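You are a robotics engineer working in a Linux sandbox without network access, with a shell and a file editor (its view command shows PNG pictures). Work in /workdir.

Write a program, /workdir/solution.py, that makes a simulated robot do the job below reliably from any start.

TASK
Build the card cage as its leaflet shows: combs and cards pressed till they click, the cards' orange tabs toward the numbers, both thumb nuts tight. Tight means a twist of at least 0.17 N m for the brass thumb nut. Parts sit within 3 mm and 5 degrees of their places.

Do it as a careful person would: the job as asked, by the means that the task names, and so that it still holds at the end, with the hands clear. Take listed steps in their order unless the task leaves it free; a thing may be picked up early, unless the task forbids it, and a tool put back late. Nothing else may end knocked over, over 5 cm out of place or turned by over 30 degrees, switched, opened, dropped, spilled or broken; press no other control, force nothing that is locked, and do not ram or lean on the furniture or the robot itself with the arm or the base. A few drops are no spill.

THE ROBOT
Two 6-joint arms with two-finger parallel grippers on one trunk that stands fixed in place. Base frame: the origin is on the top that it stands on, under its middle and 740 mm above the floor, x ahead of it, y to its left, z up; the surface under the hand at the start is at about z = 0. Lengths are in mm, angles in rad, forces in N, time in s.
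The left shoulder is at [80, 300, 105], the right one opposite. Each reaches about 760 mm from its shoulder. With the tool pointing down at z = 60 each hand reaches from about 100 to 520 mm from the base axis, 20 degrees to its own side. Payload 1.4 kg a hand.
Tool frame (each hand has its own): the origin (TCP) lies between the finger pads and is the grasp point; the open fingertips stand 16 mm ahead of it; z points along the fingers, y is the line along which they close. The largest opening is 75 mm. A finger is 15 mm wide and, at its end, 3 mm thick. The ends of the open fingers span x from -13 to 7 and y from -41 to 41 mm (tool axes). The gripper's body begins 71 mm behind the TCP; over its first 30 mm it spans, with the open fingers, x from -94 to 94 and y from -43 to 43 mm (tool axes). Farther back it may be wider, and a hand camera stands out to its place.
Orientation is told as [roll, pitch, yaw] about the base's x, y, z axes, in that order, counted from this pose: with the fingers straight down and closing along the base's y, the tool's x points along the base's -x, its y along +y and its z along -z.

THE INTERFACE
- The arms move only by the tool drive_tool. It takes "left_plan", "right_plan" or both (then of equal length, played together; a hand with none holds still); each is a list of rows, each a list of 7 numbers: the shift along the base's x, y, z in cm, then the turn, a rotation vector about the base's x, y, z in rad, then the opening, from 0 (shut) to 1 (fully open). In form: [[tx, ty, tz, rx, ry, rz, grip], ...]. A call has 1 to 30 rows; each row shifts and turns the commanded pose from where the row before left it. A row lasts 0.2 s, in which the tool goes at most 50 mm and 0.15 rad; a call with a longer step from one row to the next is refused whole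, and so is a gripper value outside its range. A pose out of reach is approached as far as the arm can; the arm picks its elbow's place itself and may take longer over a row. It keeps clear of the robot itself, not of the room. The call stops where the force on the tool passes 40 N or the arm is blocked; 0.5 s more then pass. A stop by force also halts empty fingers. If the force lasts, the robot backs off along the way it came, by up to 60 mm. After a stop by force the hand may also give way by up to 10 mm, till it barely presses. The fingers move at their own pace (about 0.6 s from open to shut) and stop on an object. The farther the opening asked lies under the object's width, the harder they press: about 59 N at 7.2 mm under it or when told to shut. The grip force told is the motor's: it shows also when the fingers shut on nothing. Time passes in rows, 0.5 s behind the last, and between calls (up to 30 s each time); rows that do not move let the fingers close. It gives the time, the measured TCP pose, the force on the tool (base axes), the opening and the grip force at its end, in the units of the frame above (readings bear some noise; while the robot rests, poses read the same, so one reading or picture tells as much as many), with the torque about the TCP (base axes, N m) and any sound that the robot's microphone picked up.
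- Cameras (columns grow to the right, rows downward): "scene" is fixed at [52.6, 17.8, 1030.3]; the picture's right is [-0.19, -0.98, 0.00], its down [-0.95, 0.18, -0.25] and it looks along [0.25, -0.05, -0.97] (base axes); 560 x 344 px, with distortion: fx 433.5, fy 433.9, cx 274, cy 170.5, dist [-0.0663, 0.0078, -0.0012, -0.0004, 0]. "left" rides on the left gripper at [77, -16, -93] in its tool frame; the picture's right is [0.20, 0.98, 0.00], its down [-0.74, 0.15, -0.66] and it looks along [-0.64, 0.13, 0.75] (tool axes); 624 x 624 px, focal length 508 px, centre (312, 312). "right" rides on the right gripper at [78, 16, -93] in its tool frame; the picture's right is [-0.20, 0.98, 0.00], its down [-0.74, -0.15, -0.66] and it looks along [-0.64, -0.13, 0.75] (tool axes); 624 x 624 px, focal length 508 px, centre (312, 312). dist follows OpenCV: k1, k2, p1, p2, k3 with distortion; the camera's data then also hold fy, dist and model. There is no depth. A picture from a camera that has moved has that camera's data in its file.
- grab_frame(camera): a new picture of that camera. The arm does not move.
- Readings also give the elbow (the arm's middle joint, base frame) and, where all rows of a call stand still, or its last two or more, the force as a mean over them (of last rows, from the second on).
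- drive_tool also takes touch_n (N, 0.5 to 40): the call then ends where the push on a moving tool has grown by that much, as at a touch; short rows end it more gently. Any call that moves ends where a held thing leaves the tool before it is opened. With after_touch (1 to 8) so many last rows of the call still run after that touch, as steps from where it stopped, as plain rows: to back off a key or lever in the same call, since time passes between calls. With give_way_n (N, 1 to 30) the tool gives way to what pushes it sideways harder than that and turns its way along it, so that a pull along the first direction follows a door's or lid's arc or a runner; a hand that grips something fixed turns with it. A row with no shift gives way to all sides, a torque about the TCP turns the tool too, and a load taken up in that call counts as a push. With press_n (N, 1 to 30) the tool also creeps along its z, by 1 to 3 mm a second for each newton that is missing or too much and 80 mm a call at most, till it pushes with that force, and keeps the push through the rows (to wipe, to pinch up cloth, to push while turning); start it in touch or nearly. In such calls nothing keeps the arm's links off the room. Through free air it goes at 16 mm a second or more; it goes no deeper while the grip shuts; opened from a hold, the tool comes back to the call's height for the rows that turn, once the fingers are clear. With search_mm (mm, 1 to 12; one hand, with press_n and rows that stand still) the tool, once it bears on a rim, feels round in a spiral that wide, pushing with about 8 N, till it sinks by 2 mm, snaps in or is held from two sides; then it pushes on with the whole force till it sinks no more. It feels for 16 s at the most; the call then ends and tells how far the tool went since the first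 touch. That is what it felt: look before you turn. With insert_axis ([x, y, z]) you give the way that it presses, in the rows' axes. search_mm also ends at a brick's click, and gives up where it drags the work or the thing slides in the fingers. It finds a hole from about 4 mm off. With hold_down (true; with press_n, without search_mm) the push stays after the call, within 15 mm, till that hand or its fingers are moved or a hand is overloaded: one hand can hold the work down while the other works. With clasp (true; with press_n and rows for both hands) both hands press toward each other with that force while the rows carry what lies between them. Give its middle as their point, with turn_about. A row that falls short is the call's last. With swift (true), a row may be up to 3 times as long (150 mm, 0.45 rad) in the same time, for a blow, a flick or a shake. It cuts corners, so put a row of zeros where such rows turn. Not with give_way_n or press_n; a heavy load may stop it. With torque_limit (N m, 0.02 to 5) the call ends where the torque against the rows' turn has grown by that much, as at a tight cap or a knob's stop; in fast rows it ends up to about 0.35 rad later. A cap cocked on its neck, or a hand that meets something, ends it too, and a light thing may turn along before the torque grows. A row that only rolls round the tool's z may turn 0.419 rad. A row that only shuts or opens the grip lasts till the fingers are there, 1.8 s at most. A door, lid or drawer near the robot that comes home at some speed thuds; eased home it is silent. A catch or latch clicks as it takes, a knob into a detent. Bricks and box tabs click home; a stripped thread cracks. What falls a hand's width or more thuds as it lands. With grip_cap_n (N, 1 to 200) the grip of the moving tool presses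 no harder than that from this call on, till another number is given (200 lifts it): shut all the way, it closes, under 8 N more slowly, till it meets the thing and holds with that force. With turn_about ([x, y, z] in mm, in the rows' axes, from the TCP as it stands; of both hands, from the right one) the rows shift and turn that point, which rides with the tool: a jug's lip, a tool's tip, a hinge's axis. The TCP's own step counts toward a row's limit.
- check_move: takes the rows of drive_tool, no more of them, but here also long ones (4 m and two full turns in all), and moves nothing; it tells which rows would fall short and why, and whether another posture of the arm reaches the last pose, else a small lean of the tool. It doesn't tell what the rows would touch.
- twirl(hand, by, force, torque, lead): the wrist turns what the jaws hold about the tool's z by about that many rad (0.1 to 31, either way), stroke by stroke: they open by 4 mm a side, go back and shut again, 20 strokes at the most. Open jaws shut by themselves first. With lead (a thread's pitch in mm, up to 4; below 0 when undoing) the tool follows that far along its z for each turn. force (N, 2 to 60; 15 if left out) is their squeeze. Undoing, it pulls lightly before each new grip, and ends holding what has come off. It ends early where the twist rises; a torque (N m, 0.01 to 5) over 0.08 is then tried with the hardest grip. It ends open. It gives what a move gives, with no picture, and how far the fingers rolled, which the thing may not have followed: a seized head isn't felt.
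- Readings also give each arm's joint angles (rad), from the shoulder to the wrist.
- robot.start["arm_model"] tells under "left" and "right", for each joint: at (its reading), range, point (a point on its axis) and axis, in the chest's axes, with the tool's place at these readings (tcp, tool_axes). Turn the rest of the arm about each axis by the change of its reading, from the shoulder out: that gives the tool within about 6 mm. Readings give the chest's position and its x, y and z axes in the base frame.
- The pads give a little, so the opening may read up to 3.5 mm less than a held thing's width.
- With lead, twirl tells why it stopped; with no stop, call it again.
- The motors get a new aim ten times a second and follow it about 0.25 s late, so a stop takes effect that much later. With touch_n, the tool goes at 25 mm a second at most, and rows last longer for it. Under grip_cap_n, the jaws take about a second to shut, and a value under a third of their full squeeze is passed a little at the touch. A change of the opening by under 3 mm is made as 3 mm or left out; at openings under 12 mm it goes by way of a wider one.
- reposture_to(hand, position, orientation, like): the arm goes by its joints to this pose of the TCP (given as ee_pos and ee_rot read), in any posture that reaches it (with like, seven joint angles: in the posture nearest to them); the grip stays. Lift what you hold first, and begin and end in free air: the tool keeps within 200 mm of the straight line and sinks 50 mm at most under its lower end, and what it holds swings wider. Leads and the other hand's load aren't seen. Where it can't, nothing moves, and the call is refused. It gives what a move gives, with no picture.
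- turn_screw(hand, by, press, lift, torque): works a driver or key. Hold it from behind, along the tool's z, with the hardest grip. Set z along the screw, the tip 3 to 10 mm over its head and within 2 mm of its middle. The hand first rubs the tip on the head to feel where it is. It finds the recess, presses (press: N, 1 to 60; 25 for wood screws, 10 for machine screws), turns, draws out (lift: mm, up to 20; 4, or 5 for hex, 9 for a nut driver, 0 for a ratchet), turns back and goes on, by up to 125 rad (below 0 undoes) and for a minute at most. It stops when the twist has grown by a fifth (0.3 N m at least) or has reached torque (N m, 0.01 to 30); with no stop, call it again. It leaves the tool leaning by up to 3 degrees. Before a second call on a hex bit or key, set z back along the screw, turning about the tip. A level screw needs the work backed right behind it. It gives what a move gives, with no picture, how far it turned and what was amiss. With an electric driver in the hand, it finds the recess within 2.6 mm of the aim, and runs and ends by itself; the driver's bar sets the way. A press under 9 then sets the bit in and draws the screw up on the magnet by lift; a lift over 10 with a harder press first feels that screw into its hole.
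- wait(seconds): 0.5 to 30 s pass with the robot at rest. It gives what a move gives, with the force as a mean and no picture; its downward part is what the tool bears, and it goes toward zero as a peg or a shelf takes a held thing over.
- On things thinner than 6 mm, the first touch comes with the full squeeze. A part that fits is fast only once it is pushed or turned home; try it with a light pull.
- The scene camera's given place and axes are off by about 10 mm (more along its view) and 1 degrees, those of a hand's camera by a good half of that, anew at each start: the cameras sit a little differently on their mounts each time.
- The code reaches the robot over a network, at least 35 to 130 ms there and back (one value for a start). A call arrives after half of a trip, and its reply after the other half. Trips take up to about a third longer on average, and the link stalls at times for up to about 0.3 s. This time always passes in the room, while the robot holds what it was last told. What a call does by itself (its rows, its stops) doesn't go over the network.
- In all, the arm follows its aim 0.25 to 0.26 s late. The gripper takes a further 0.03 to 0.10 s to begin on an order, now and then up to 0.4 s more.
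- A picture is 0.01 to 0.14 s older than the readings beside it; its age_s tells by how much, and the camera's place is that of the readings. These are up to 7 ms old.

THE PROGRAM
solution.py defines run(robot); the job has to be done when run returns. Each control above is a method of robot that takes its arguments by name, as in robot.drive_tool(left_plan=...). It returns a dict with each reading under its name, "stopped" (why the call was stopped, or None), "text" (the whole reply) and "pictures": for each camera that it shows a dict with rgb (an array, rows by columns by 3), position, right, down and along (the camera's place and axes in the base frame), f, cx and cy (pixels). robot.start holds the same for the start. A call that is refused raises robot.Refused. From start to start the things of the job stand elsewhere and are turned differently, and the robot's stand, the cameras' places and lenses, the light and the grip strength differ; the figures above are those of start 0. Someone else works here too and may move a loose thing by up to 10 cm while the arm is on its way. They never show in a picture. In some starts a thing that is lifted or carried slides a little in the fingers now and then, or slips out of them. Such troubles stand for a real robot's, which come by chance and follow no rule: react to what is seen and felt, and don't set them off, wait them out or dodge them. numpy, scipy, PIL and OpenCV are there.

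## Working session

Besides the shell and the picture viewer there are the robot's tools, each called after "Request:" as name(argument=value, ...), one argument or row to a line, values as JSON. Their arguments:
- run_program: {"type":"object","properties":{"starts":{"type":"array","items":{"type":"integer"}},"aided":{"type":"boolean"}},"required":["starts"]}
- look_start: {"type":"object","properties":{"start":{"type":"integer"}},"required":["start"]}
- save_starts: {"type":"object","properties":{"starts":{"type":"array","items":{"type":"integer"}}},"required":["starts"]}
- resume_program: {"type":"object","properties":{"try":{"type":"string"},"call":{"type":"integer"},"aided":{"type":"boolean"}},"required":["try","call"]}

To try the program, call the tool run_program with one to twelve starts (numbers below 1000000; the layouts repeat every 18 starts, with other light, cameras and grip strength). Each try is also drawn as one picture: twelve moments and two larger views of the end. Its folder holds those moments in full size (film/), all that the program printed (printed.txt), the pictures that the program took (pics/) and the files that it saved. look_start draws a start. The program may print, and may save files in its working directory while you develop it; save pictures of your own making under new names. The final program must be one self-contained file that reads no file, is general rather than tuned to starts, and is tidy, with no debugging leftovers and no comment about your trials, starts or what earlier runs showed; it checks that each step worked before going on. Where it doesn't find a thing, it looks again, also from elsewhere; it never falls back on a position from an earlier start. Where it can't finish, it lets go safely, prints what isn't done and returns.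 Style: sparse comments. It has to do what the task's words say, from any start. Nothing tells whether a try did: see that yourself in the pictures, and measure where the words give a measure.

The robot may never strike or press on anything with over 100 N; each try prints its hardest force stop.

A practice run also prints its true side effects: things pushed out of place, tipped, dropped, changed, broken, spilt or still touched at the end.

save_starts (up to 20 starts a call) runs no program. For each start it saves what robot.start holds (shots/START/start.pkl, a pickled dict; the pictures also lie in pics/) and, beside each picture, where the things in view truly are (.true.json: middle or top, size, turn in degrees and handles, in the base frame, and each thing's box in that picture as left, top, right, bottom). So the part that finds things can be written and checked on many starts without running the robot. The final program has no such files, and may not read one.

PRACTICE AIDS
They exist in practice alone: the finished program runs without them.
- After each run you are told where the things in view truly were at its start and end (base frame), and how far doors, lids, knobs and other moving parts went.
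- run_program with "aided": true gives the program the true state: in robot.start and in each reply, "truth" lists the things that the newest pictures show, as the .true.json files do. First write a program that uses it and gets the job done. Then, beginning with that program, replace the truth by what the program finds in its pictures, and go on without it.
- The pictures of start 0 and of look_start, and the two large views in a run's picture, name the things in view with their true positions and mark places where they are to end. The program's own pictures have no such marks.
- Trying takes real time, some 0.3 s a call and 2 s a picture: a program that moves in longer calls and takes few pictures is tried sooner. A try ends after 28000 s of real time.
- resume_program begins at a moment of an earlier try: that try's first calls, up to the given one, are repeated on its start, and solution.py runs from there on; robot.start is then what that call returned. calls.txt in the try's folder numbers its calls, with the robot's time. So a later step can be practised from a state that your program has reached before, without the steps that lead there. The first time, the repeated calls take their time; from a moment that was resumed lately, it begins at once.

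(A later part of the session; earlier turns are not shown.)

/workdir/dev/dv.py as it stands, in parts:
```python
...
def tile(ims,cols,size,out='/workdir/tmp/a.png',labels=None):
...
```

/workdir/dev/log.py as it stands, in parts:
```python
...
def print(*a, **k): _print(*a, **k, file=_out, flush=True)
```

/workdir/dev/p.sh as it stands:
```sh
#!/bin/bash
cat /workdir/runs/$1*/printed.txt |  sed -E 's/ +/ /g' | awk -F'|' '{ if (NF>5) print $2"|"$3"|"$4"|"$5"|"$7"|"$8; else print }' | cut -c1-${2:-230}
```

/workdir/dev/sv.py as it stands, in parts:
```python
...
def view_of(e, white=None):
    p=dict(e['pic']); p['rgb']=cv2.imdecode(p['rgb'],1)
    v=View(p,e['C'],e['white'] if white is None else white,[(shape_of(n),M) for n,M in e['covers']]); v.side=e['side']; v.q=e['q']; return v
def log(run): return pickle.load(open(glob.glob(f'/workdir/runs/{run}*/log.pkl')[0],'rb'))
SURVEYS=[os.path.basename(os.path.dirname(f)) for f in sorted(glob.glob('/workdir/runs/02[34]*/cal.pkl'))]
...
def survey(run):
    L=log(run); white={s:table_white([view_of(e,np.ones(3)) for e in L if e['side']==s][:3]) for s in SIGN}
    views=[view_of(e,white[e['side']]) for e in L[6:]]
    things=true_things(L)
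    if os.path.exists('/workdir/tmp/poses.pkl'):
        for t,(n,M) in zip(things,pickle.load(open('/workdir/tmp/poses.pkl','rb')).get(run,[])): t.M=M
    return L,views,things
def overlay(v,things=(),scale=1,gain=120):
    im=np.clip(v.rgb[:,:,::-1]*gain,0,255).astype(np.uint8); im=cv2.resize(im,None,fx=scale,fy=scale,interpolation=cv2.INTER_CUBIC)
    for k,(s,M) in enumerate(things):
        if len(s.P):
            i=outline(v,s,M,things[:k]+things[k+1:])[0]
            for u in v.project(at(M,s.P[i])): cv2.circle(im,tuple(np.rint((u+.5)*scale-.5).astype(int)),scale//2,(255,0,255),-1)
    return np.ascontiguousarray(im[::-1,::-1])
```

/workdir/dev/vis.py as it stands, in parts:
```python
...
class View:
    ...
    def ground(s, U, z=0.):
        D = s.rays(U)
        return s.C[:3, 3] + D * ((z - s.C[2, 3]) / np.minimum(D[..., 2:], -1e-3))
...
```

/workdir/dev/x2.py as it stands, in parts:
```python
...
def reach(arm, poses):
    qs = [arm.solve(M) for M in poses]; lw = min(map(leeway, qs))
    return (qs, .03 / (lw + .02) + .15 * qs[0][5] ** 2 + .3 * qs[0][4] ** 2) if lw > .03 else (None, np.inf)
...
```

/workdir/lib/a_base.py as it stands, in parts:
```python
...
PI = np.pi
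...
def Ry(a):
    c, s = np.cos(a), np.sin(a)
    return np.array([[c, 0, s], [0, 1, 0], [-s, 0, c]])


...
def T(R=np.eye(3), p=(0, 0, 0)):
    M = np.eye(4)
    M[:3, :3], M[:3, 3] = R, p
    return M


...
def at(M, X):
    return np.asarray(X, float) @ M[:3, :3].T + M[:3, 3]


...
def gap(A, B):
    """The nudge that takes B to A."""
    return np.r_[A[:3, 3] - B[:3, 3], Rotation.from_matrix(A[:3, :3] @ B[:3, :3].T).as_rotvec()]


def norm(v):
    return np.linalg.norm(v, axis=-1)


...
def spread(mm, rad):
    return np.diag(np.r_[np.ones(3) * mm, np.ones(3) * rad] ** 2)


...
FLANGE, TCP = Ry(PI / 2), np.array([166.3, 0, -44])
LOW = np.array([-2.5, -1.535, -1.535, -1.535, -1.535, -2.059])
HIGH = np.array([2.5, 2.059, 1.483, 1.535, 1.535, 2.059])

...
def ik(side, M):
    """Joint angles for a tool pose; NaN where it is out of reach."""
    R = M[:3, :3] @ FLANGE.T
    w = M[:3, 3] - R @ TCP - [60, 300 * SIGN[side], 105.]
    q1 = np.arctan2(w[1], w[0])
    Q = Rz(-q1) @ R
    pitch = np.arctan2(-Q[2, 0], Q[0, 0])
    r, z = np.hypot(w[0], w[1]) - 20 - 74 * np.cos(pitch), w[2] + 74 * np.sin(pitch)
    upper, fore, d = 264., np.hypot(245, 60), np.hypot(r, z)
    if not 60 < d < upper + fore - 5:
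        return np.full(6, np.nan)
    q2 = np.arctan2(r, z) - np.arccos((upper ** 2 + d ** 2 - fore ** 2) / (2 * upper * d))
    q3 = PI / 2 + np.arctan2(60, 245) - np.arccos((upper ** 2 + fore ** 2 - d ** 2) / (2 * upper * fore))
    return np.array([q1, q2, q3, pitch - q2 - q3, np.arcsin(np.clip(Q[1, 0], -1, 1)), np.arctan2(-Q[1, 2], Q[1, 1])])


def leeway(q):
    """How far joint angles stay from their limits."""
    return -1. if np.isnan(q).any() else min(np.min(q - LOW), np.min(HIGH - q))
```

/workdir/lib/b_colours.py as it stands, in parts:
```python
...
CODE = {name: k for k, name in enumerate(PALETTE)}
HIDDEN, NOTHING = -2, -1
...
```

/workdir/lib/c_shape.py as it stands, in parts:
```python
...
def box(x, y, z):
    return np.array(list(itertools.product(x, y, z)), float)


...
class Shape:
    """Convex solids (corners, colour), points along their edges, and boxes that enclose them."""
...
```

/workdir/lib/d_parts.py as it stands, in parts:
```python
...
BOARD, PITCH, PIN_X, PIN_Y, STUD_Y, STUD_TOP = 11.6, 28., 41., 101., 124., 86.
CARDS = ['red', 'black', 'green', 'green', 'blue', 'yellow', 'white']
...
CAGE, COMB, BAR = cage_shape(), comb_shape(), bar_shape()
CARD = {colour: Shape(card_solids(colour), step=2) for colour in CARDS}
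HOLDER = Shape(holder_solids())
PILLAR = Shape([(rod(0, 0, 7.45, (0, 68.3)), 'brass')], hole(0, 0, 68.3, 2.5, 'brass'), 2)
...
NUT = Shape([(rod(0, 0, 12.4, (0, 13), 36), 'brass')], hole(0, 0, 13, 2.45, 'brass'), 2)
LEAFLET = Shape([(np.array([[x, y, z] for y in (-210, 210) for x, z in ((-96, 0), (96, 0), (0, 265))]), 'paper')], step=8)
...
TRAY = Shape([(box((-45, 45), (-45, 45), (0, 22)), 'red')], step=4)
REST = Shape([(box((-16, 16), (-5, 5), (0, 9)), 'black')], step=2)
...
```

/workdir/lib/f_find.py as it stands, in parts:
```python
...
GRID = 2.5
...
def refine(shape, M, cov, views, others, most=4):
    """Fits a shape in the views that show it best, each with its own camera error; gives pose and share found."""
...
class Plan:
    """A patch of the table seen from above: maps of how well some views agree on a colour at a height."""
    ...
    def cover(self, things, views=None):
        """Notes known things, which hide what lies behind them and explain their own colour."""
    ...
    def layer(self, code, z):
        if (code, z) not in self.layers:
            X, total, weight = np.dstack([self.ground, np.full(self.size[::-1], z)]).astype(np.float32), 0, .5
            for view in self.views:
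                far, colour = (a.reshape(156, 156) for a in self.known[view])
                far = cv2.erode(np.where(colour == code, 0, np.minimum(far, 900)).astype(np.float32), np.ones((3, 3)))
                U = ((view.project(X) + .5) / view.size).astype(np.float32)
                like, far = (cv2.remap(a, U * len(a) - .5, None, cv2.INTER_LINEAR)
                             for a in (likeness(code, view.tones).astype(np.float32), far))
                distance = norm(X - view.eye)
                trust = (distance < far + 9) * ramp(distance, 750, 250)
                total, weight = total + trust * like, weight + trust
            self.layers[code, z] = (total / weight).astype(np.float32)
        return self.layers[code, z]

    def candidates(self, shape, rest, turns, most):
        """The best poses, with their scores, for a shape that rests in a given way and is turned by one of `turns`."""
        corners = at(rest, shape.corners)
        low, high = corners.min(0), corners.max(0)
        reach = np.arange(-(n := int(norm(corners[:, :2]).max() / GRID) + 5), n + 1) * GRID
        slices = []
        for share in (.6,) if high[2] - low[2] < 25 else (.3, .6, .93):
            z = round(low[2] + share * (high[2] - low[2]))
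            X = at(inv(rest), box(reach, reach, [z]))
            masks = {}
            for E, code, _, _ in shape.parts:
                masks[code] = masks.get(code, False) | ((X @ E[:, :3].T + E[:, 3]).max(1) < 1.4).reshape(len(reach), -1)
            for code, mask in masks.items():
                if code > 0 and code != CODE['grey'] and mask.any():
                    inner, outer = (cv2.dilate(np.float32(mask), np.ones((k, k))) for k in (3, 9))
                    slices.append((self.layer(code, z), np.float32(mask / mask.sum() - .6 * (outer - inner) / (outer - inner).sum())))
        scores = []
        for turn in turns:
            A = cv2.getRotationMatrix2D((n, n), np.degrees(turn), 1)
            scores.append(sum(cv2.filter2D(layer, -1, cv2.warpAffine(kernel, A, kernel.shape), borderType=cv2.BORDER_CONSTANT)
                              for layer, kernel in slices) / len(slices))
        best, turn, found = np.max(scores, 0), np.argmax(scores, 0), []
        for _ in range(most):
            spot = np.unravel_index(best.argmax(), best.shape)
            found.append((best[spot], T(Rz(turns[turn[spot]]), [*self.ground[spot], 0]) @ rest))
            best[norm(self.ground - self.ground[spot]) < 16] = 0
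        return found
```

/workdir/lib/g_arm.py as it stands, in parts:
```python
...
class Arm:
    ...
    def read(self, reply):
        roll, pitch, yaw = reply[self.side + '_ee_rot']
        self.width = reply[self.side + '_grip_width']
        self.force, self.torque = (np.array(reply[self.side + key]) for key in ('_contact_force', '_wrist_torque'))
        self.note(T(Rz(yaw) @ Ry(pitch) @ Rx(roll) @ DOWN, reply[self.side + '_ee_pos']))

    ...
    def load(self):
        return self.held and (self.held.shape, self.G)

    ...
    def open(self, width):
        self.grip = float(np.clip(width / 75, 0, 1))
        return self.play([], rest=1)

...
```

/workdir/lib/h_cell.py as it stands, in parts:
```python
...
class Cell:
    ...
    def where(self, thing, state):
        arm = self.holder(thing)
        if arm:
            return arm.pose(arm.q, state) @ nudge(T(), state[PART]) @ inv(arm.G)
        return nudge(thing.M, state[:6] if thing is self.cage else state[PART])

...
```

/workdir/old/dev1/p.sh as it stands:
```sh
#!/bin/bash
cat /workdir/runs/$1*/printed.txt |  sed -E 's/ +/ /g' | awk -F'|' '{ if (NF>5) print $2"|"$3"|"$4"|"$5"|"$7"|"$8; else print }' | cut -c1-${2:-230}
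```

View /workdir/start0/pics/000_scene.png

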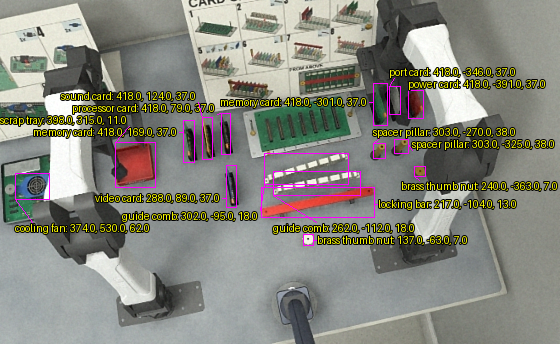

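```bash
cd /workdir && cat > /tmp/v1.py <<'E'
exec(open('/workdir/dev/sv.py').read())
L=log('024_start23'); print(len(L))
ims=[overlay(view_of(e)) for e in L]
tile(ims[:30],6,300,labels=[f"{k}{e['side'][0]}" for k,e in enumerate(L[:30])])
E
python3 /tmp/v1.py; cat runs/024_start23/dev.txt | head -40; ls shots/0 shots/0/pics
```

```text
38
cage [ 418. -110.]
left [143. 145. 145.] True [-0.8   1.13 -0.72  0.03 -0.32  0.96]
right [120. 117. 119.] True [ 5.38 -4.69 -3.02 -0.3  -0.52  0.68]
0 [-0.74  0.5  -0.57  1.29 -0.2  -0.18] (460, 496) 0.3 0.3
1 [-1.18  0.32 -0.15  0.94  0.46 -1.23] (455, 477) 0.3 0.0
2 [-0.85  0.5  -0.61  1.25 -0.04 -1.48] (400, 432) 0.3 0.0
3 [-0.75  0.09  0.15  0.73 -0.19 -0.19] (400, 470) 0.3 0.0
4 [-1.09  0.28 -0.15  0.97  0.42  1.6 ] (396, 406) 0.3 0.0
[ 0.63  0.54  0.17  0.76 -1.49  0.26] [ 0.12  2.14  0.64 -0.63  0.23 -0.14] [-0.09 -0.22 -0.02] [-0.52 -0.26 -1.09]
0 [ 0.56  0.16  0.05  1.06 -0.05 -0.05] (397, 444) 0.3 0.3
1 [ 0.65  0.4  -0.27  1.3  -0.28  0.8 ] (413, 442) 0.2 0.0
2 [ 0.06 -0.16  0.35  1.05  0.51 -0.5 ] (399, 463) 0.3 0.0
3 [ 0.63  0.25 -0.04  1.19 -0.12 -1.18] (305, 336) 0.3 0.0
4 [ 1.06  0.11  0.13  1.23 -0.63  0.45] (460, 469) 0.3 0.0
[-0.27  0.01 -0.15 -0.49  0.81  0.  ] [-3.59 -0.47  0.1  -0.38  0.1   0.01] [ 0.08 -0.11 -0.02] [-0.34 -0.47 -0.74]
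[{'name': 'leaflet', 'centre': [603.0, -110.0, 133.0], 'size': [420.0, 193.0, 265.0], 'yaw': -91.0, 'tilt': 0, 'foot_top_z': [0.0, 265.0]}]
scan 32 8.477968857 time 161.8
real time 104 cpu 14
shots/0:
pics
start.pkl

shots/0/pics:
000_left.json
000_left.png
000_left.true.json
000_right.json
000_right.png
000_right.true.json
000_scene.json
000_scene.png
000_scene.true.json
```

View /workdir/tmp/a.png

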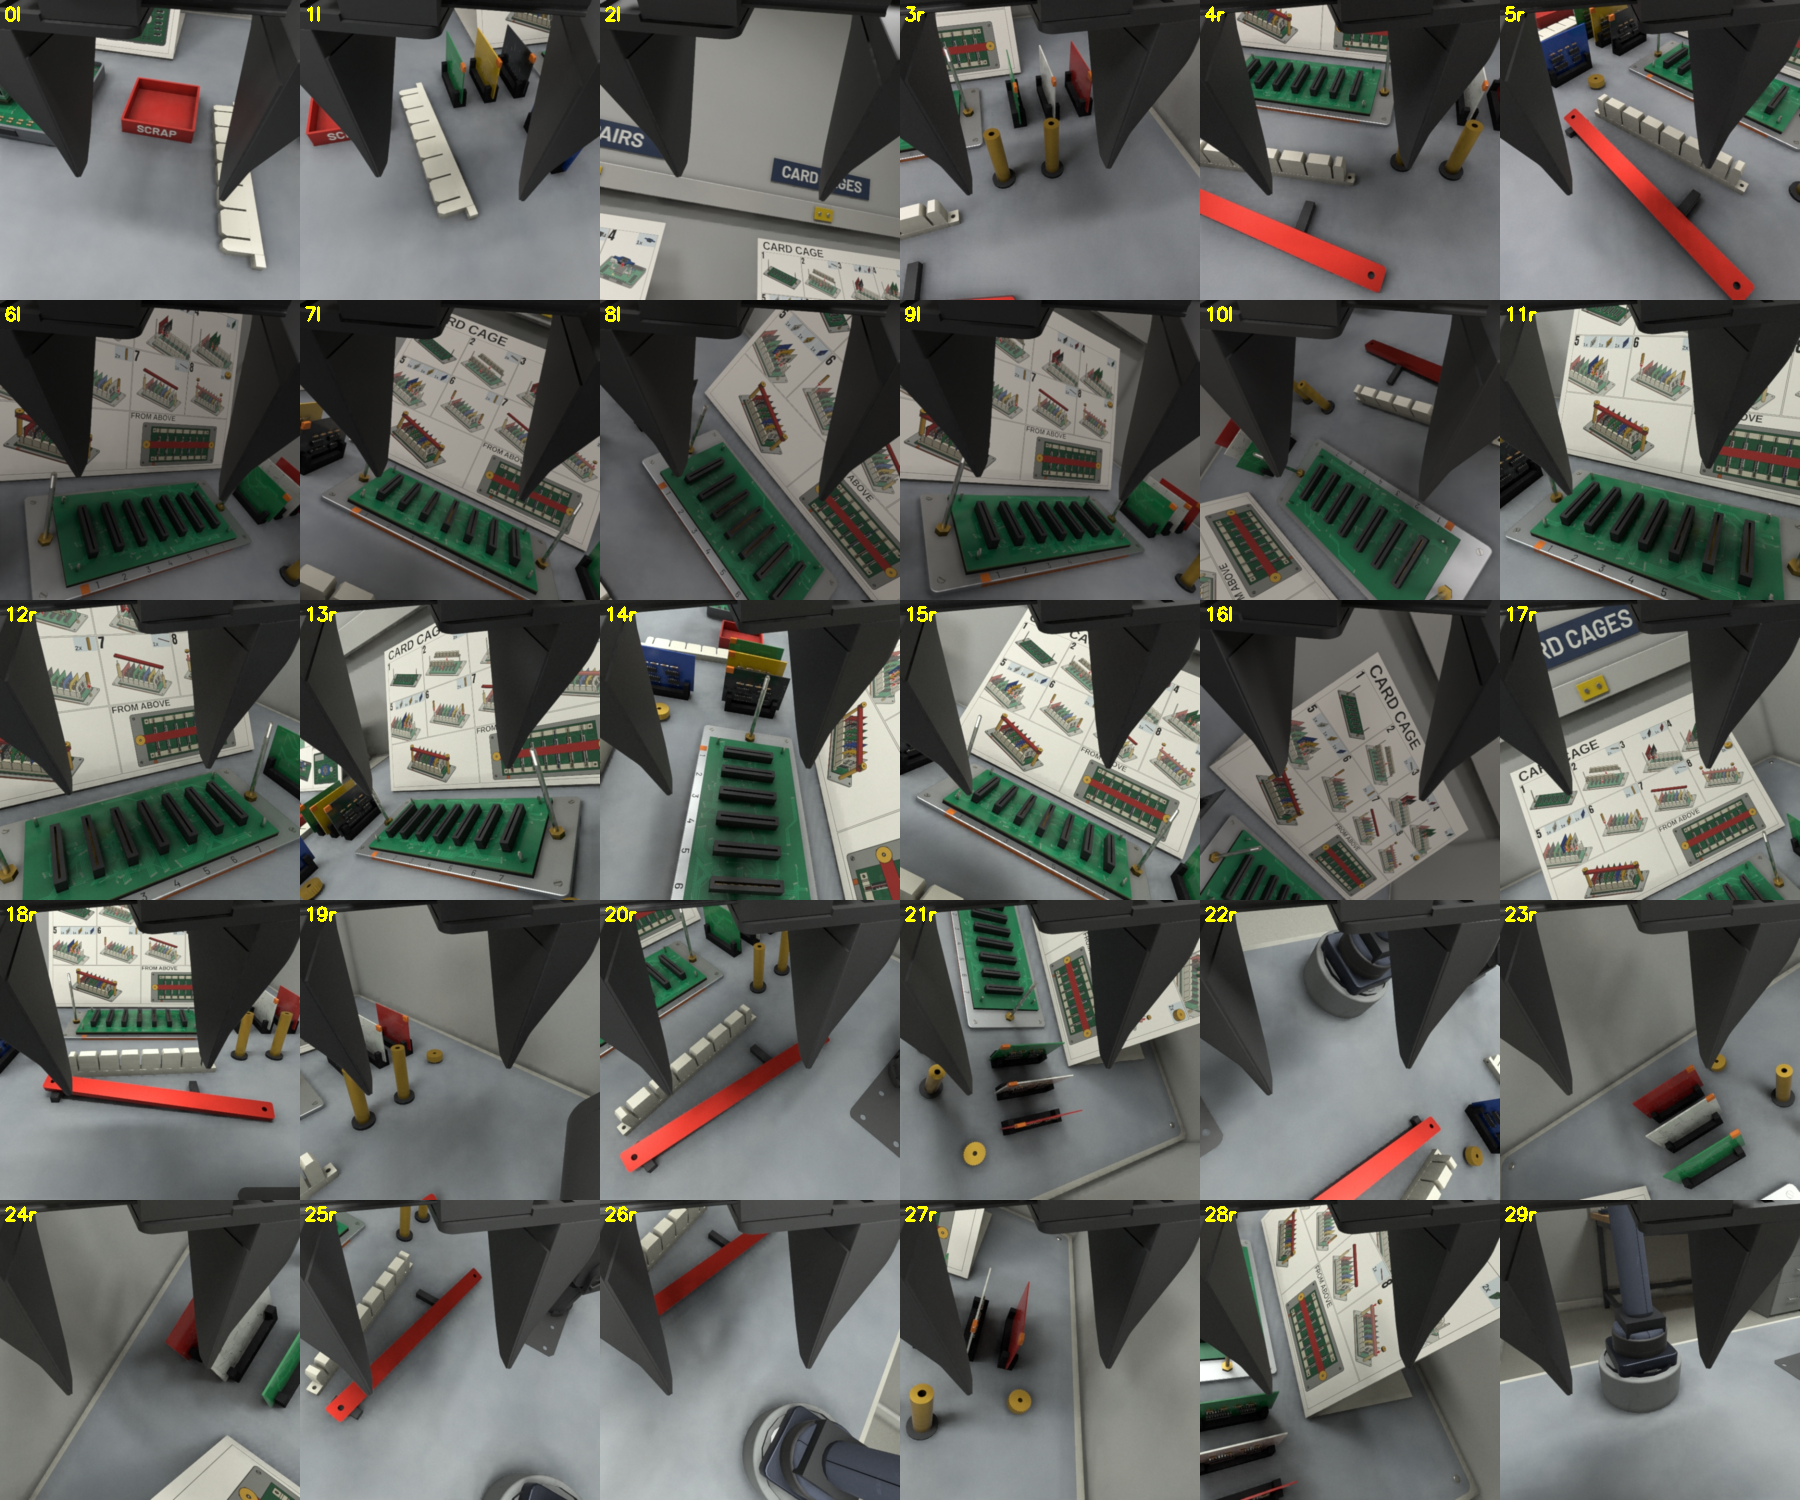

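```bash
cd /workdir && cat > /tmp/v1.py <<'E'
exec(open('/workdir/dev/sv.py').read())
for run in SURVEYS:
    L=log(run)
    print(run,[ (e['n'],e['q'].round(2).tolist()) for e in L[1:3]])
E
python3 /tmp/v1.py; head -30 runs/024_start23/calls.txt | cut -c1-260
```

```text
023_start19 [(6, [-0.45, -0.21, 0.43, 1.4, 0.0, -0.01]), (8, [-0.9, -0.21, 0.44, 1.4, -0.01, 0.01])]
023_start21 [(6, [-0.46, -0.22, 0.44, 1.4, -0.0, -0.01]), (8, [-0.89, -0.21, 0.44, 1.39, -0.01, 0.01])]
023_start26 [(6, [-0.46, -0.21, 0.44, 1.39, 0.0, -0.01]), (8, [-0.89, -0.21, 0.43, 1.41, -0.01, 0.01])]
023_start29 [(6, [-0.44, -0.22, 0.43, 1.4, -0.0, 0.0]), (8, [-0.91, -0.21, 0.43, 1.4, -0.0, 0.0])]
024_start22 [(6, [-0.45, -0.22, 0.44, 1.4, -0.0, -0.0]), (8, [-0.9, -0.22, 0.44, 1.4, -0.0, -0.0])]
024_start23 [(6, [-0.44, -0.21, 0.43, 1.4, -0.0, 0.01]), (8, [-0.33, -0.82, -0.06, 1.36, 0.01, 0.0])]
024_start27 [(6, [-0.45, -0.21, 0.43, 1.4, 0.0, -0.0]), (8, [-0.91, -0.21, 0.44, 1.4, -0.01, -0.0])]
024_start31 [(6, [-0.45, -0.21, 0.43, 1.4, -0.0, -0.01]), (8, [-0.91, -0.22, 0.44, 1.4, -0.0, 0.0])]
024_start32 [(6, [-0.46, -0.22, 0.43, 1.4, 0.0, -0.01]), (8, [-0.9, -0.22, 0.44, 1.4, -0.01, 0.01])]
024_start33 [(6, [-0.45, -0.22, 0.43, 1.41, -0.0, -0.01]), (8, [-0.91, -0.22, 0.44, 1.4, 0.0, 0.0])]
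024_start35 [(6, [-0.45, -0.21, 0.44, 1.4, 0.0, -0.01]), (8, [-0.89, -0.22, 0.44, 1.4, -0.01, 0.01])]
1 1.8 s drive_tool
2 3.6 s drive_tool
3 5.4 s drive_tool
4 5.5 s grab_frame
5 9.5 s drive_tool
6 9.6 s grab_frame
7 12.5 s drive_tool
8 12.5 s grab_frame
9 14.9 s drive_tool
10 16.7 s drive_tool
11 16.8 s grab_frame
12 19.0 s drive_tool
13 19.1 s grab_frame
14 21.5 s drive_tool
15 21.6 s grab_frame
16 24.9 s drive_tool
17 28.1 s drive_tool
18 28.2 s grab_frame
19 31.2 s drive_tool
20 31.2 s grab_frame
21 33.5 s drive_tool
22 33.6 s grab_frame
23 36.9 s drive_tool
24 37.0 s grab_frame
25 41.6 s drive_tool
26 41.7 s grab_frame
27 47.0 s drive_tool
28 49.4 s drive_tool
29 49.5 s grab_frame
30 53.0 s drive_tool
```

```bash
cd /workdir && cat dev/x1.py; cat old/dev1/x1.py 2>/dev/null | head -0; grep -l STIFF -r old/dev1 dev runs/*/solution.py 2>/dev/null | head
```

```text
def run(robot):
    try:
        c = resume(robot, '019/tight'); arm = c.arms[1]; arm.held = None
        for a in c.arms: a.read(robot.start)
        def centre(z=15.):
            M = c.cage.M @ T(p=[0, -STUD_Y, 76.5 + 3.5 + 16]); a = np.arctan2(arm.tool[1, 1], arm.tool[0, 1]) - PI / 2
            M = T(Rz(a) @ DOWN, M[:3, 3]); arm.open(40); arm.glide(M); arm.settle(M, .5)
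        for k in range(4):
            centre()
            r = arm.call('twirl', hand=arm.side, by=6, lead=.8, force=15, torque=.25); st(arm, 'twirl'); print(arm.q, dd(inv(c.cage.M) @ arm.tool, T(DOWN)))
            v = arm.look(); tru(c, 'brass', 'bar', 'proc')
            if r['stopped']: break
        centre()
        ckpt(c, 'tight')
        arm.open(0); st(arm, 'shut')
        for k in range(25):
            r = arm.glide(arm.tool @ T(Rz(.02 + k * .004)), rest=3); st(arm, 'turn'); print(arm.q[5], r.get('heard')); v = arm.look(); tru(c, 'brass')
    finally: save_log()
runs/014_start0/solution.py
runs/017_start0/solution.py
```

```bash
cd /workdir && grep -n -A32 '^STIFF' runs/017_start0/solution.py | cut -c1-220; dev/p.sh 017 200 | head -50
```

```text
1086:STIFF = np.array([110., 150, 110, 13, 9, 9])
1087-def jac(arm):
1088-    M = fk(arm.side, arm.q); return np.array([gap(fk(arm.side, arm.q + 1e-5 * e), M) / 1e-5 for e in np.eye(6)]).T * np.r_[[1e-3] * 3, 1, 1, 1][:, None]
1089-def run(robot):
1090-    c = resume(robot, '015/endblack479'); arm = c.arms[1]; arm.grip = 0
1091-    for a in c.arms: a.read(robot.start)
1092-    st(arm, 'start'); M0 = arm.reading; v = arm.look(); tru(c, 'processor')
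1093-    for n in (27, 27, 29, 31, 33, 35, 37):
1094-        F = n * UP; r = np.array([0, 0, -.06])
1095-        w = np.r_[F, np.cross(r, F)] - np.r_[arm.last['right_contact_force'], arm.last['right_wrist_torque']]
1096-        dq = -(jac(arm).T @ w) / STIFF * .5
1097-        o = arm.play([arm.q + dq * k / 3 for k in (1, 2, 3)], rest=3); st(arm, n); print('     ', dd(arm.reading, M0), dq, o.get('heard'))
1098-        v = arm.look(); tru(c, 'processor')
1099-        if o.get('heard') or o['stopped']: break
1100-    o = arm.play([], rest=8, press_n=2, insert_axis=[0, 0, -1.]); st(arm, 'eased')
1101-    v = arm.look(); tru(c, 'processor'); save_log()
 start t 523.5 w 0.8 F [-6.4, -1.5, 26.8] T [-0.12, -0.33, -0.24] gf 59.5
 truth processor card [417.0, -55.0, 53.0] -90.0 3 {}
 27 t 525.4 w 0.5 F [-5.7, -0.9, 27.7] T [-0.02, -0.44, -0.1] gf 59.0
 [-1. -0.2 -0.8 -0.49 0.1 -0.04] [0. 0. 0.01 0.05 0. 0.01] None
 truth processor card [417.0, -55.0, 53.0] -89.0 3 {}
 27 t 527.2 w 0.5 F [-3.4, -0.7, 28.4] T [-0.01, -0.53, -0.03] gf 58.9
 [-2.3 -0.1 -1.6 -0.54 -0.19 -0. ] [ 0. -0. 0. 0.03 0.01 0. ] None
 truth processor card [417.0, -55.0, 53.0] -89.0 4 {}
 29 t 529.0 w 0.5 F [-1.3, -0.5, 24.8] T [0.04, 0.18, 0.04] gf 58.8
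 [-2.7 -0.1 -3.9 -0.88 0.09 0.01] [ 0. -0. 0. 0.01 -0. 0. ] None
 truth processor card [417.0, -55.0, 50.0] -90.0 3 {}
 [487] right drive_tool ['heard: snap']
 31 t 530.9 w 0.5 F [1.2, -0.9, 34.0] T [-0.02, 0.31, -0.01] gf 59.4
 [-4.2 0.3 -5.3 -0.95 0.6 0.28] [ 0. 0.01 0.01 0.02 0.01 -0. ] snap
 truth processor card [417.0, -55.0, 50.0] -90.0 2 {}
 eased t 533.1 w 0.5 F [4.6, 2.8, 5.3] T [0.07, -0.3, 0.01] gf 59.0
 truth processor card [418.0, -55.0, 49.0] -90.0 1 {}
```

```bash
cd /workdir && python3 - <<'E'
import re
def sub(f,a,b):
    s=open(f).read(); assert a in s,(f,a); open(f,'w').write(s.replace(a,b))
sub('lib/f_find.py',"far = cv2.erode(np.where(colour == code, 0, np.minimum(far, 900)).astype(np.float32), np.ones((3, 3)))",
"explained = np.isin(colour, (code, HIDDEN, CODE['paper']))\n                far = cv2.erode(np.where(explained, 0, np.minimum(far, 900)).astype(np.float32), np.ones((3, 3)))")
sub('lib/f_find.py',"best[norm(self.ground - self.ground[spot]) < 16] = 0","best[norm(self.ground - self.ground[spot]) < 10 + n * GRID * .4] = 0")
sub('lib/a_base.py',"LOW = np.array([-2.5, -1.535, -1.535, -1.535, -1.535, -2.059])\nHIGH = np.array([2.5, 2.059, 1.483, 1.535, 1.535, 2.059])",
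"LOW = np.array([-2.5, -1.535, -1.1, -1.535, -1.42, -2.059])\nHIGH = np.array([2.5, 2.059, 1.483, 1.535, 1.42, 2.059])")
sub('lib/a_base.py','''    """Joint angles for a tool pose; NaN where it is out of reach."""''','''    """Joint angles for a tool pose; beyond their limits where it is out of reach."""''')
sub('lib/a_base.py','''    upper, fore, d = 264., np.hypot(245, 60), np.hypot(r, z)
    if not 60 < d < upper + fore - 5:
        return np.full(6, np.nan)
''','''    upper, fore, d = 264., np.hypot(245, 60), np.clip(np.hypot(r, z), 20, 516)
''')
sub('lib/a_base.py','''    """How far joint angles stay from their limits."""
    return -1. if np.isnan(q).any() else min(np.min(q - LOW), np.min(HIGH - q))''','''    """How far joint angles stay from their limits, and the wrist from the shoulder's axis."""
    out = 20 + 264 * np.sin(q[1]) + 245 * np.cos(q[1] + q[2]) + 60 * np.sin(q[1] + q[2]) + 74 * np.cos(q[1:4].sum())
    return min(np.min(q - LOW), np.min(HIGH - q), (out - 70) / 300)
''')
E
cat > dev/d1.py <<'E'
exec(open('/workdir/dev/sv.py').read())
def turns(n,span=2*PI): return np.arange(n)*span/n
LIE=T(Ry(PI/2),[-17.6,0,6])
flat=spread(np.array([4,4,1.]),np.array([.01,.01,.05]))
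S={'tray':(TRAY,[(T(),turns(9,PI/2))],flat),'bar':(BAR,[(T(p=[0,0,5]),turns(60,PI))],spread(np.array([4,4,4.]),np.array([.1,.1,.04]))),
   'comb':(COMB,[(T(),turns(60,PI)),(LIE,turns(120))],flat),'pillar':(PILLAR,[(T(p=[0,0,4]),[0])],flat),'nut':(NUT,[(T(),[0])],spread(np.array([4,4,1.5]),np.array([.05,.05,.01]))),'rest':(REST,[(T(),turns(12,PI))],flat)}
for c in set(CARDS): S[c]=(CARD[c],[(T(p=[0,0,5]),turns(48))],flat)
for run in sys.argv[1:] or SURVEYS:
    L,views,things=survey(run); K=things[0].M[:3,3]; t0=time.time()
    SIDES=Shape([(box((-600,300),(-420,-370),(0,600)),None),(box((-160,400),(490,900),(0,275)),None)])
    known=[(t.shape,t.M) for t in things if t.name in('cage','trunk','leaflet')]+[(SIDES,T(p=[*K[:2],0]))]
    plan=Plan(views,(20,K[1]-370),(K[0]+230,K[1]+490),known); print(run,'%.1f'%(time.time()-t0))
    for name in ['tray','bar','red','green','yellow','blue','pillar','nut','black','comb','white','rest']:
        shape,rests,cov=S[name]; t0=time.time()
        C=sorted([c for rest,tt in rests for c in plan.candidates(shape,rest,tt,4)],key=lambda c:-c[0]); t1=time.time()
        out=[]
        mine=[t for t in things if t.name==name]
        for s,M in C[:(len(mine) or 2)+2]:
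            M,share=refine(shape,M,cov,views,known+([(HOLDER,M)] if name in CARDS else []))
            d=[norm(at(M,shape.middle)-t.centre) for t in mine]
            a=0 if not d else np.degrees(np.arccos(np.clip(M[:3,1]@mine[np.argmin(d)].M[:3,1],-1,1)))*(name not in('nut','pillar'))
            out.append('%.2f %.2f/%s'%(s,share,'%.0f,%.0f'%(min(d),a) if d else '%d,%d'%tuple(at(M,shape.middle)[:2]-K[:2])))
        print('  %-7s'%name,' | '.join(out),' %.1fs %.1fs'%(t1-t0,time.time()-t1))
        new=[(t.shape,t.M) for k,t in enumerate(things) if t.name==name or t.name in('peg','holder') and things[k-1].name==name]+([(shape,C[0][1])] if name=='tray' else [])
        plan.cover(new); known+=new
E
python3 dev/d1.py 023_start19 024_start23 024_start35 2>&1
```

```text
023_start19 0.8
  tray    0.75 0.88/-19,428 | 0.40 0.32/-44,429 | 0.36 0.37/-20,398 | 0.35 0.31/21,427  0.4s 0.8s
  bar     0.82 0.88/1,0 | 0.60 0.66/61,1 | 0.59 0.70/55,0  0.5s 0.9s
  red     0.55 0.90/2,0 | 0.28 0.45/17,179 | 0.25 0.34/34,1  1.8s 1.0s
  green   0.51 0.75/1,0 | 0.40 0.88/2,2 | 0.31 0.15/252,8 | 0.26 0.28/229,172  1.9s 1.3s
  yellow  0.47 0.91/3,1 | 0.28 0.23/75,142 | 0.25 0.20/407,172  2.0s 1.0s
  blue    0.46 0.90/1,1 | 0.29 0.21/52,172 | 0.27 0.15/31,45  1.9s 1.0s
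  pillar  0.64 0.89/2,0 | 0.62 0.88/1,0 | 0.43 0.15/416,0 | 0.41 0.14/420,0  0.8s 1.3s
  nut     0.79 0.77/3,0 | 0.78 0.73/3,0 | 0.12 0.75/4,0 | 0.12 0.13/534,0  0.3s 1.0s
  black   0.48 0.93/1,0 | 0.34 0.12/553,7 | 0.34 0.33/32,39  1.9s 1.2s
  comb    0.72 0.75/0,0 | 0.52 0.47/46,180 | 0.51 0.65/17,0 | 0.47 0.86/2,180  2.2s 1.8s
  white   0.45 0.83/0,1 | 0.33 0.29/710,8 | 0.30 0.32/699,7  1.9s 1.1s
  rest    0.73 0.72/-205,-75 | 0.62 0.72/-204,95 | 0.58 0.34/7,-243 | 0.56 0.48/-16,-199  0.3s 0.8s
024_start23 0.9
  tray    0.75 0.87/-20,429 | 0.41 0.84/-21,426 | 0.36 0.34/21,430 | 0.36 0.27/-18,385  0.3s 0.7s
  bar     0.76 0.95/1,179 | 0.57 0.71/51,180 | 0.55 0.74/54,178  0.5s 1.0s
  red     0.52 0.89/2,1 | 0.27 0.48/8,179 | 0.24 0.75/3,0  1.9s 1.0s
  green   0.52 0.85/1,0 | 0.37 0.82/2,2 | 0.25 0.17/64,112 | 0.23 0.17/34,52  2.1s 1.5s
  yellow  0.40 0.60/0,1 | 0.27 0.24/461,150 | 0.27 0.12/38,90  2.0s 1.1s
  blue    0.50 0.89/3,1 | 0.31 0.63/11,1 | 0.30 0.23/52,172  1.9s 1.1s
  pillar  0.65 0.91/1,0 | 0.62 0.92/1,0 | 0.43 0.20/294,0 | 0.42 0.25/87,0  0.7s 1.0s
  nut     0.75 0.81/1,0 | 0.74 0.69/2,0 | 0.20 0.15/160,0 | 0.16 0.67/1,0  0.3s 0.7s
  black   0.46 0.85/1,1 | 0.31 0.30/32,45 | 0.30 0.18/408,30  1.9s 1.1s
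  comb    0.82 0.67/1,1 | 0.59 0.49/12,0 | 0.56 0.42/61,178 | 0.55 0.46/54,1  2.2s 1.9s
  white   0.50 0.90/1,0 | 0.33 0.28/695,0 | 0.30 0.13/568,0  1.9s 1.2s
  rest    0.68 0.69/-204,-76 | 0.59 0.13/211,472 | 0.58 0.21/6,-255 | 0.56 0.39/-21,-243  0.3s 0.9s
024_start35 0.9
  tray    0.76 0.89/-19,427 | 0.40 0.48/-38,426 | 0.37 0.31/-18,387 | 0.37 0.28/21,427  0.4s 0.7s
  bar     0.78 0.97/2,1 | 0.57 0.63/52,1 | 0.56 0.69/55,0  0.5s 0.9s
  red     0.59 0.85/1,1 | 0.31 0.37/29,180 | 0.30 0.33/35,1  2.1s 1.0s
  green   0.52 0.84/1,1 | 0.45 0.86/1,0 | 0.30 0.16/236,8 | 0.26 0.18/76,165  2.0s 1.3s
  yellow  0.55 0.90/1,1 | 0.27 0.50/8,179 | 0.26 0.12/413,165  1.9s 1.0s
  blue    0.52 0.91/2,1 | 0.30 0.32/50,172 | 0.29 0.20/32,45  2.0s 1.2s
  pillar  0.62 0.90/2,0 | 0.61 0.90/1,0 | 0.39 0.12/414,0 | 0.36 0.25/425,0  0.8s 1.2s
  nut     0.82 0.65/1,0 | 0.77 0.75/3,0 | 0.13 0.29/11,0 | 0.13 0.73/2,0  0.3s 0.8s
  black   0.47 0.88/1,0 | 0.40 0.09/478,1 | 0.33 0.21/462,6  1.9s 1.2s
  comb    0.62 0.62/1,0 | 0.45 0.38/42,0 | 0.44 0.76/1,180 | 0.44 0.35/57,0  2.1s 2.0s
  white   0.44 0.90/0,0 | 0.34 0.22/693,0 | 0.32 0.19/684,0  2.1s 1.2s
  rest    0.68 0.64/-205,-75 | 0.65 0.07/211,-252 | 0.59 0.19/-18,-254 | 0.58 0.13/24,-257  0.3s 1.0s
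```

```bash
cd /workdir && cat > dev/d2.py <<'E'
exec(open('/workdir/dev/sv.py').read())
for run in sys.argv[1:] or SURVEYS:
    L,views,things=survey(run); K=things[0].M; t0=time.time()
    known=[(t.shape,t.M) for t in things if t.name in('cage','trunk')]
    lf=[t for t in things if t.name=='leaflet'][0]
    out=[]
    for x in (190,):
        for y in (-120,-60,0,60,120):
            M,share=refine(LEAFLET,K@T(p=[x,y,-BOARD]),spread(np.array([20,25,.1]),np.array([.001,.001,.04])),views[:12],known,6)
            out.append('%.2f %s'%(share,(gap(M,lf.M)*[1,1,1,57,57,57])[[0,1,5]].round().astype(int)))
    print(run,(lf.M[:2,3]-K[:2,3]).round(),' | '.join(out),'%.1f'%(time.time()-t0))
E
python3 dev/d2.py
```

```text
023_start19 [ 201. -108.] 0.57 [2 2 0] | 0.62 [2 1 0] | 0.57 [ 2 60  0] | 0.47 [  4 188   0] | 0.44 [  3 179   0] 1.7
023_start21 [208.   1.] 0.51 [ 10 -76   0] | 0.55 [  7 -17   1] | 0.52 [ 3 21  0] | 0.48 [ 0 69  0] | 0.25 [-14  46   0] 1.9
023_start26 [181.  45.] 0.45 [  7 -91   0] | 0.52 [  6 -90   0] | 0.57 [ 6 -1  0] | 0.55 [ 0 35  0] | 0.59 [ 0 27  0] 2.3
023_start29 [208.  -0.] 0.41 [  3 -42   0] | 0.45 [   1 -110    0] | 0.41 [-22  -1   0] | 0.45 [ 0 26  0] | 0.36 [-10  57   0] 1.7
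024_start22 [178.  98.] 0.34 [  -3 -178    0] | 0.50 [ 6 -5  1] | 0.39 [13  1  1] | 0.41 [6 0 0] | 0.35 [ 8 16  8] 2.4
024_start23 [184.   0.] 0.56 [  4 -77   0] | 0.62 [ 7 -5  0] | 0.56 [  0 -24   0] | 0.55 [ 0 37  0] | 0.50 [  4 105   0] 1.3
024_start27 [197.  32.] 0.40 [  22 -114   -1] | 0.37 [ 21 -95  -1] | 0.48 [  6 -82  -1] | 0.48 [  6 -86  -1] | 0.59 [-5 69 -1] 1.6
024_start31 [165. -82.] 0.55 [ 4 -2  0] | 0.57 [5 2 0] | 0.47 [ 6 72  0] | 0.40 [  7 151   0] | 0.42 [ 12 178   1] 3.5
024_start32 [213.  21.] 0.55 [ 7 -5  0] | 0.58 [ 6 -3  0] | 0.57 [2 1 0] | 0.19 [-21   3   0] | 0.19 [-20  47   0] 2.5
024_start33 [215.  -7.] 0.55 [ -3 -84   0] | 0.51 [ -3 -83   0] | 0.51 [-3 22  0] | 0.50 [-5 70  0] | 0.39 [-5 66  0] 2.1
024_start35 [186. -34.] 0.51 [  5 -80   0] | 0.59 [  2 -10   0] | 0.63 [2 1 0] | 0.52 [ -7 107   0] | 0.54 [-4 95  0] 1.4
```

```bash
cd /workdir && cat > dev/d2.py <<'E'
exec(open('/workdir/dev/sv.py').read())
FOOT=Shape([(box((-96,-84),(-210,210),(0,1)),'paper')])
FOOT=Shape([(box((-6,6),(-210,210),(0,1)),'paper')])
for run in sys.argv[1:] or SURVEYS:
    L,views,things=survey(run); K=things[0].M; t0=time.time()
    SIDES=Shape([(box((-600,300),(-420,-370),(0,600)),None),(box((-160,400),(490,900),(0,275)),None)])
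    known=[(t.shape,t.M) for t in things if t.name in('cage','trunk')]+[(SIDES,T(p=[*K[:2,3],0]))]
    lf=[t for t in things if t.name=='leaflet'][0]
    out=[]
    for vs in (views[:12],views):
        plan=Plan(vs,K[:2,3]+(50,-370),K[:2,3]+(220,400),known)
        s,M=plan.candidates(FOOT,T(),np.arange(-12,13)*.015,1)[0]; M=M@T(p=[90,0,0])
        out.append('%.2f %s'%(s,(gap(M,lf.M)*[1,1,1,57,57,57])[[0,1,5]].round().astype(int)))
        M,share=refine(LEAFLET,M,spread(np.array([4,5,.1]),np.array([.001,.001,.015])),vs,known,4)
        out.append('%.2f %s'%(share,(gap(M,lf.M)*[1,1,1,57,57,57])[[0,1,5]].round().astype(int)))
    print(run,(lf.M[:2,3]-K[:2,3]).round(),' | '.join(out),'%.1f'%(time.time()-t0))
E
python3 dev/d2.py
```

```text
023_start19 [ 201. -108.] 0.53 [ 7 29  0] | 0.64 [2 3 0] | 0.58 [ 4 -1  0] | 0.56 [1 0 0] 2.2
023_start21 [208.   1.] 0.60 [ 5 -1  0] | 0.58 [5 0 0] | 0.61 [ 5 -1  0] | 0.58 [5 0 0] 1.9
023_start26 [181.  45.] 0.60 [ 4 -7  0] | 0.45 [ 6 -5  0] | 0.63 [4 0 0] | 0.65 [1 1 0] 2.2
023_start29 [208.  -0.] 0.52 [ 7 -5  0] | 0.46 [ 6 -1  0] | 0.57 [5 0 0] | 0.52 [-1  6  1] 2.2
024_start22 [178.  98.] 0.59 [ 4 -6  1] | 0.53 [ 1 -1  0] | 0.61 [ 4 -1  1] | 0.45 [4 2 1] 2.1
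024_start23 [184.   0.] 0.62 [ 6 -4  0] | 0.54 [  0 -17   0] | 0.63 [ 6 -4  0] | 0.46 [ 3 -1  0] 2.0
024_start27 [197.  32.] 0.60 [ 5 -9 -1] | 0.48 [5 0 0] | 0.62 [ 5 -6 -1] | 0.46 [ -2 -15  -1] 2.1
024_start31 [165. -82.] 0.55 [5 8 0] | 0.58 [2 2 0] | 0.58 [5 2 0] | 0.43 [5 1 0] 2.2
024_start32 [213.  21.] 0.60 [ 5 -3  0] | 0.54 [  0 -17   0] | 0.62 [ 5 -3  0] | 0.50 [ -1 -18   0] 2.2
024_start33 [215.  -7.] 0.58 [7 0 0] | 0.49 [ 3  1 -1] | 0.58 [7 2 0] | 0.47 [ 4  2 -1] 2.1
024_start35 [186. -34.] 0.59 [6 4 0] | 0.55 [ 6 -1  0] | 0.59 [ 6 -1  0] | 0.51 [4 0 0] 2.2
```

```bash
cd /workdir && python3 - <<'E'
import json,glob
for s in range(18):
    d={}
    for f in glob.glob(f'shots/{s}/pics/*.true.json'):
        j=json.load(open(f)); j=j if isinstance(j,list) else j.get('things',j)
        for t in j: d[(t['name'],tuple(t['centre']))]=t
    print(s,' '.join('%s(%d,%d,%d y%d t%d)'%(t['name'].split()[-1],*t['centre'],t['yaw'],t['tilt']) for t in d.values() if t['name'].split()[-1] in('bar','comb') or t['name'].startswith('brass')))
E
```

```text
0 bar(217,-104,13 y-90 t0) comb(302,-95,18 y-85 t0) comb(262,-112,18 y-90 t0) nut(240,-363,7 y34 t0) nut(137,-63,7 y86 t0)
1 bar(188,-48,8 y-90 t28) comb(322,-83,6 y81 t90) comb(241,-15,18 y-92 t0) nut(294,-333,7 y126 t0) nut(204,-340,7 y138 t0)
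2 bar(208,-105,12 y-83 t3) comb(319,-31,18 y-86 t0) comb(275,-80,18 y-86 t0) nut(425,-387,7 y-102 t0) nut(237,-348,7 y-36 t0)
3 bar(96,-16,12 y-79 t17) comb(395,163,6 y93 t90) comb(155,-57,18 y-90 t0) nut(411,-350,7 y-140 t0)
4 bar(214,-50,13 y-90 t0) comb(167,-191,6 y-88 t90) comb(253,-100,18 y-91 t0) nut(300,-20,7 y102 t0) nut(78,-80,7 y-83 t0)
5 bar(197,-133,12 y-99 t19) comb(325,223,6 y-175 t90) comb(260,-116,18 y-86 t0) nut(296,38,7 y-67 t0) nut(340,-409,7 y-46 t0)
6 bar(204,-69,13 y-86 t0) comb(306,-59,18 y-92 t0) comb(250,-151,18 y-90 t0) nut(320,86,7 y-90 t0) nut(153,-205,7 y100 t0)
7 bar(180,17,4 y-106 t0) comb(311,-17,6 y99 t90) comb(250,-55,18 y-88 t0) nut(54,-131,7 y43 t0) nut(251,-386,7 y95 t0)
8 bar(214,-250,13 y-90 t0) comb(121,-495,6 y-27 t90) comb(295,-221,18 y-80 t0) nut(139,-194,7 y-84 t0) nut(268,-375,7 y-102 t0)
9 bar(182,-342,4 y-96 t0) comb(344,-306,18 y-90 t0) comb(284,-219,6 y100 t90) nut(208,-515,7 y57 t0)
10 bar(218,-152,13 y-90 t0) comb(339,-167,18 y-94 t0) comb(278,-155,18 y-101 t0) nut(234,-360,7 y48 t0) nut(121,-239,7 y-49 t0)
11 bar(235,-244,10 y-63 t3) comb(501,-186,6 y91 t90) comb(162,-511,6 y36 t90) nut(302,-540,7 y-19 t0) nut(347,-322,7 y-134 t7)
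12 bar(214,-50,13 y-90 t0) comb(131,-109,6 y-70 t90) comb(271,-38,6 y-96 t90) nut(439,-209,7 y-86 t8) nut(308,-344,7 y155 t0)
13 bar(219,-49,13 y-88 t0) comb(409,272,6 y12 t90) comb(85,-46,6 y90 t90) nut(171,-217,7 y-165 t0) nut(268,-101,7 y-74 t0)
14 bar(176,-267,9 y-109 t2) comb(311,-238,18 y-82 t0) comb(138,-497,6 y145 t90) nut(503,-273,7 y-92 t0) nut(493,-330,7 y-81 t0)
15 bar(237,-51,10 y-88 t9) comb(500,-124,6 y-90 t90) comb(127,12,6 y94 t90) nut(508,-384,7 y60 t0) nut(341,-81,7 y151 t0)
16 bar(221,-66,13 y-88 t0) comb(319,-49,18 y-89 t0) comb(265,2,18 y-94 t0) nut(172,-111,7 y-124 t0) nut(555,-268,7 y-12 t0)
17 bar(178,-10,4 y-89 t0) comb(287,-63,6 y-92 t90) comb(258,-50,18 y-90 t0) nut(365,-209,7 y113 t8) nut(331,-320,7 y175 t0)
```

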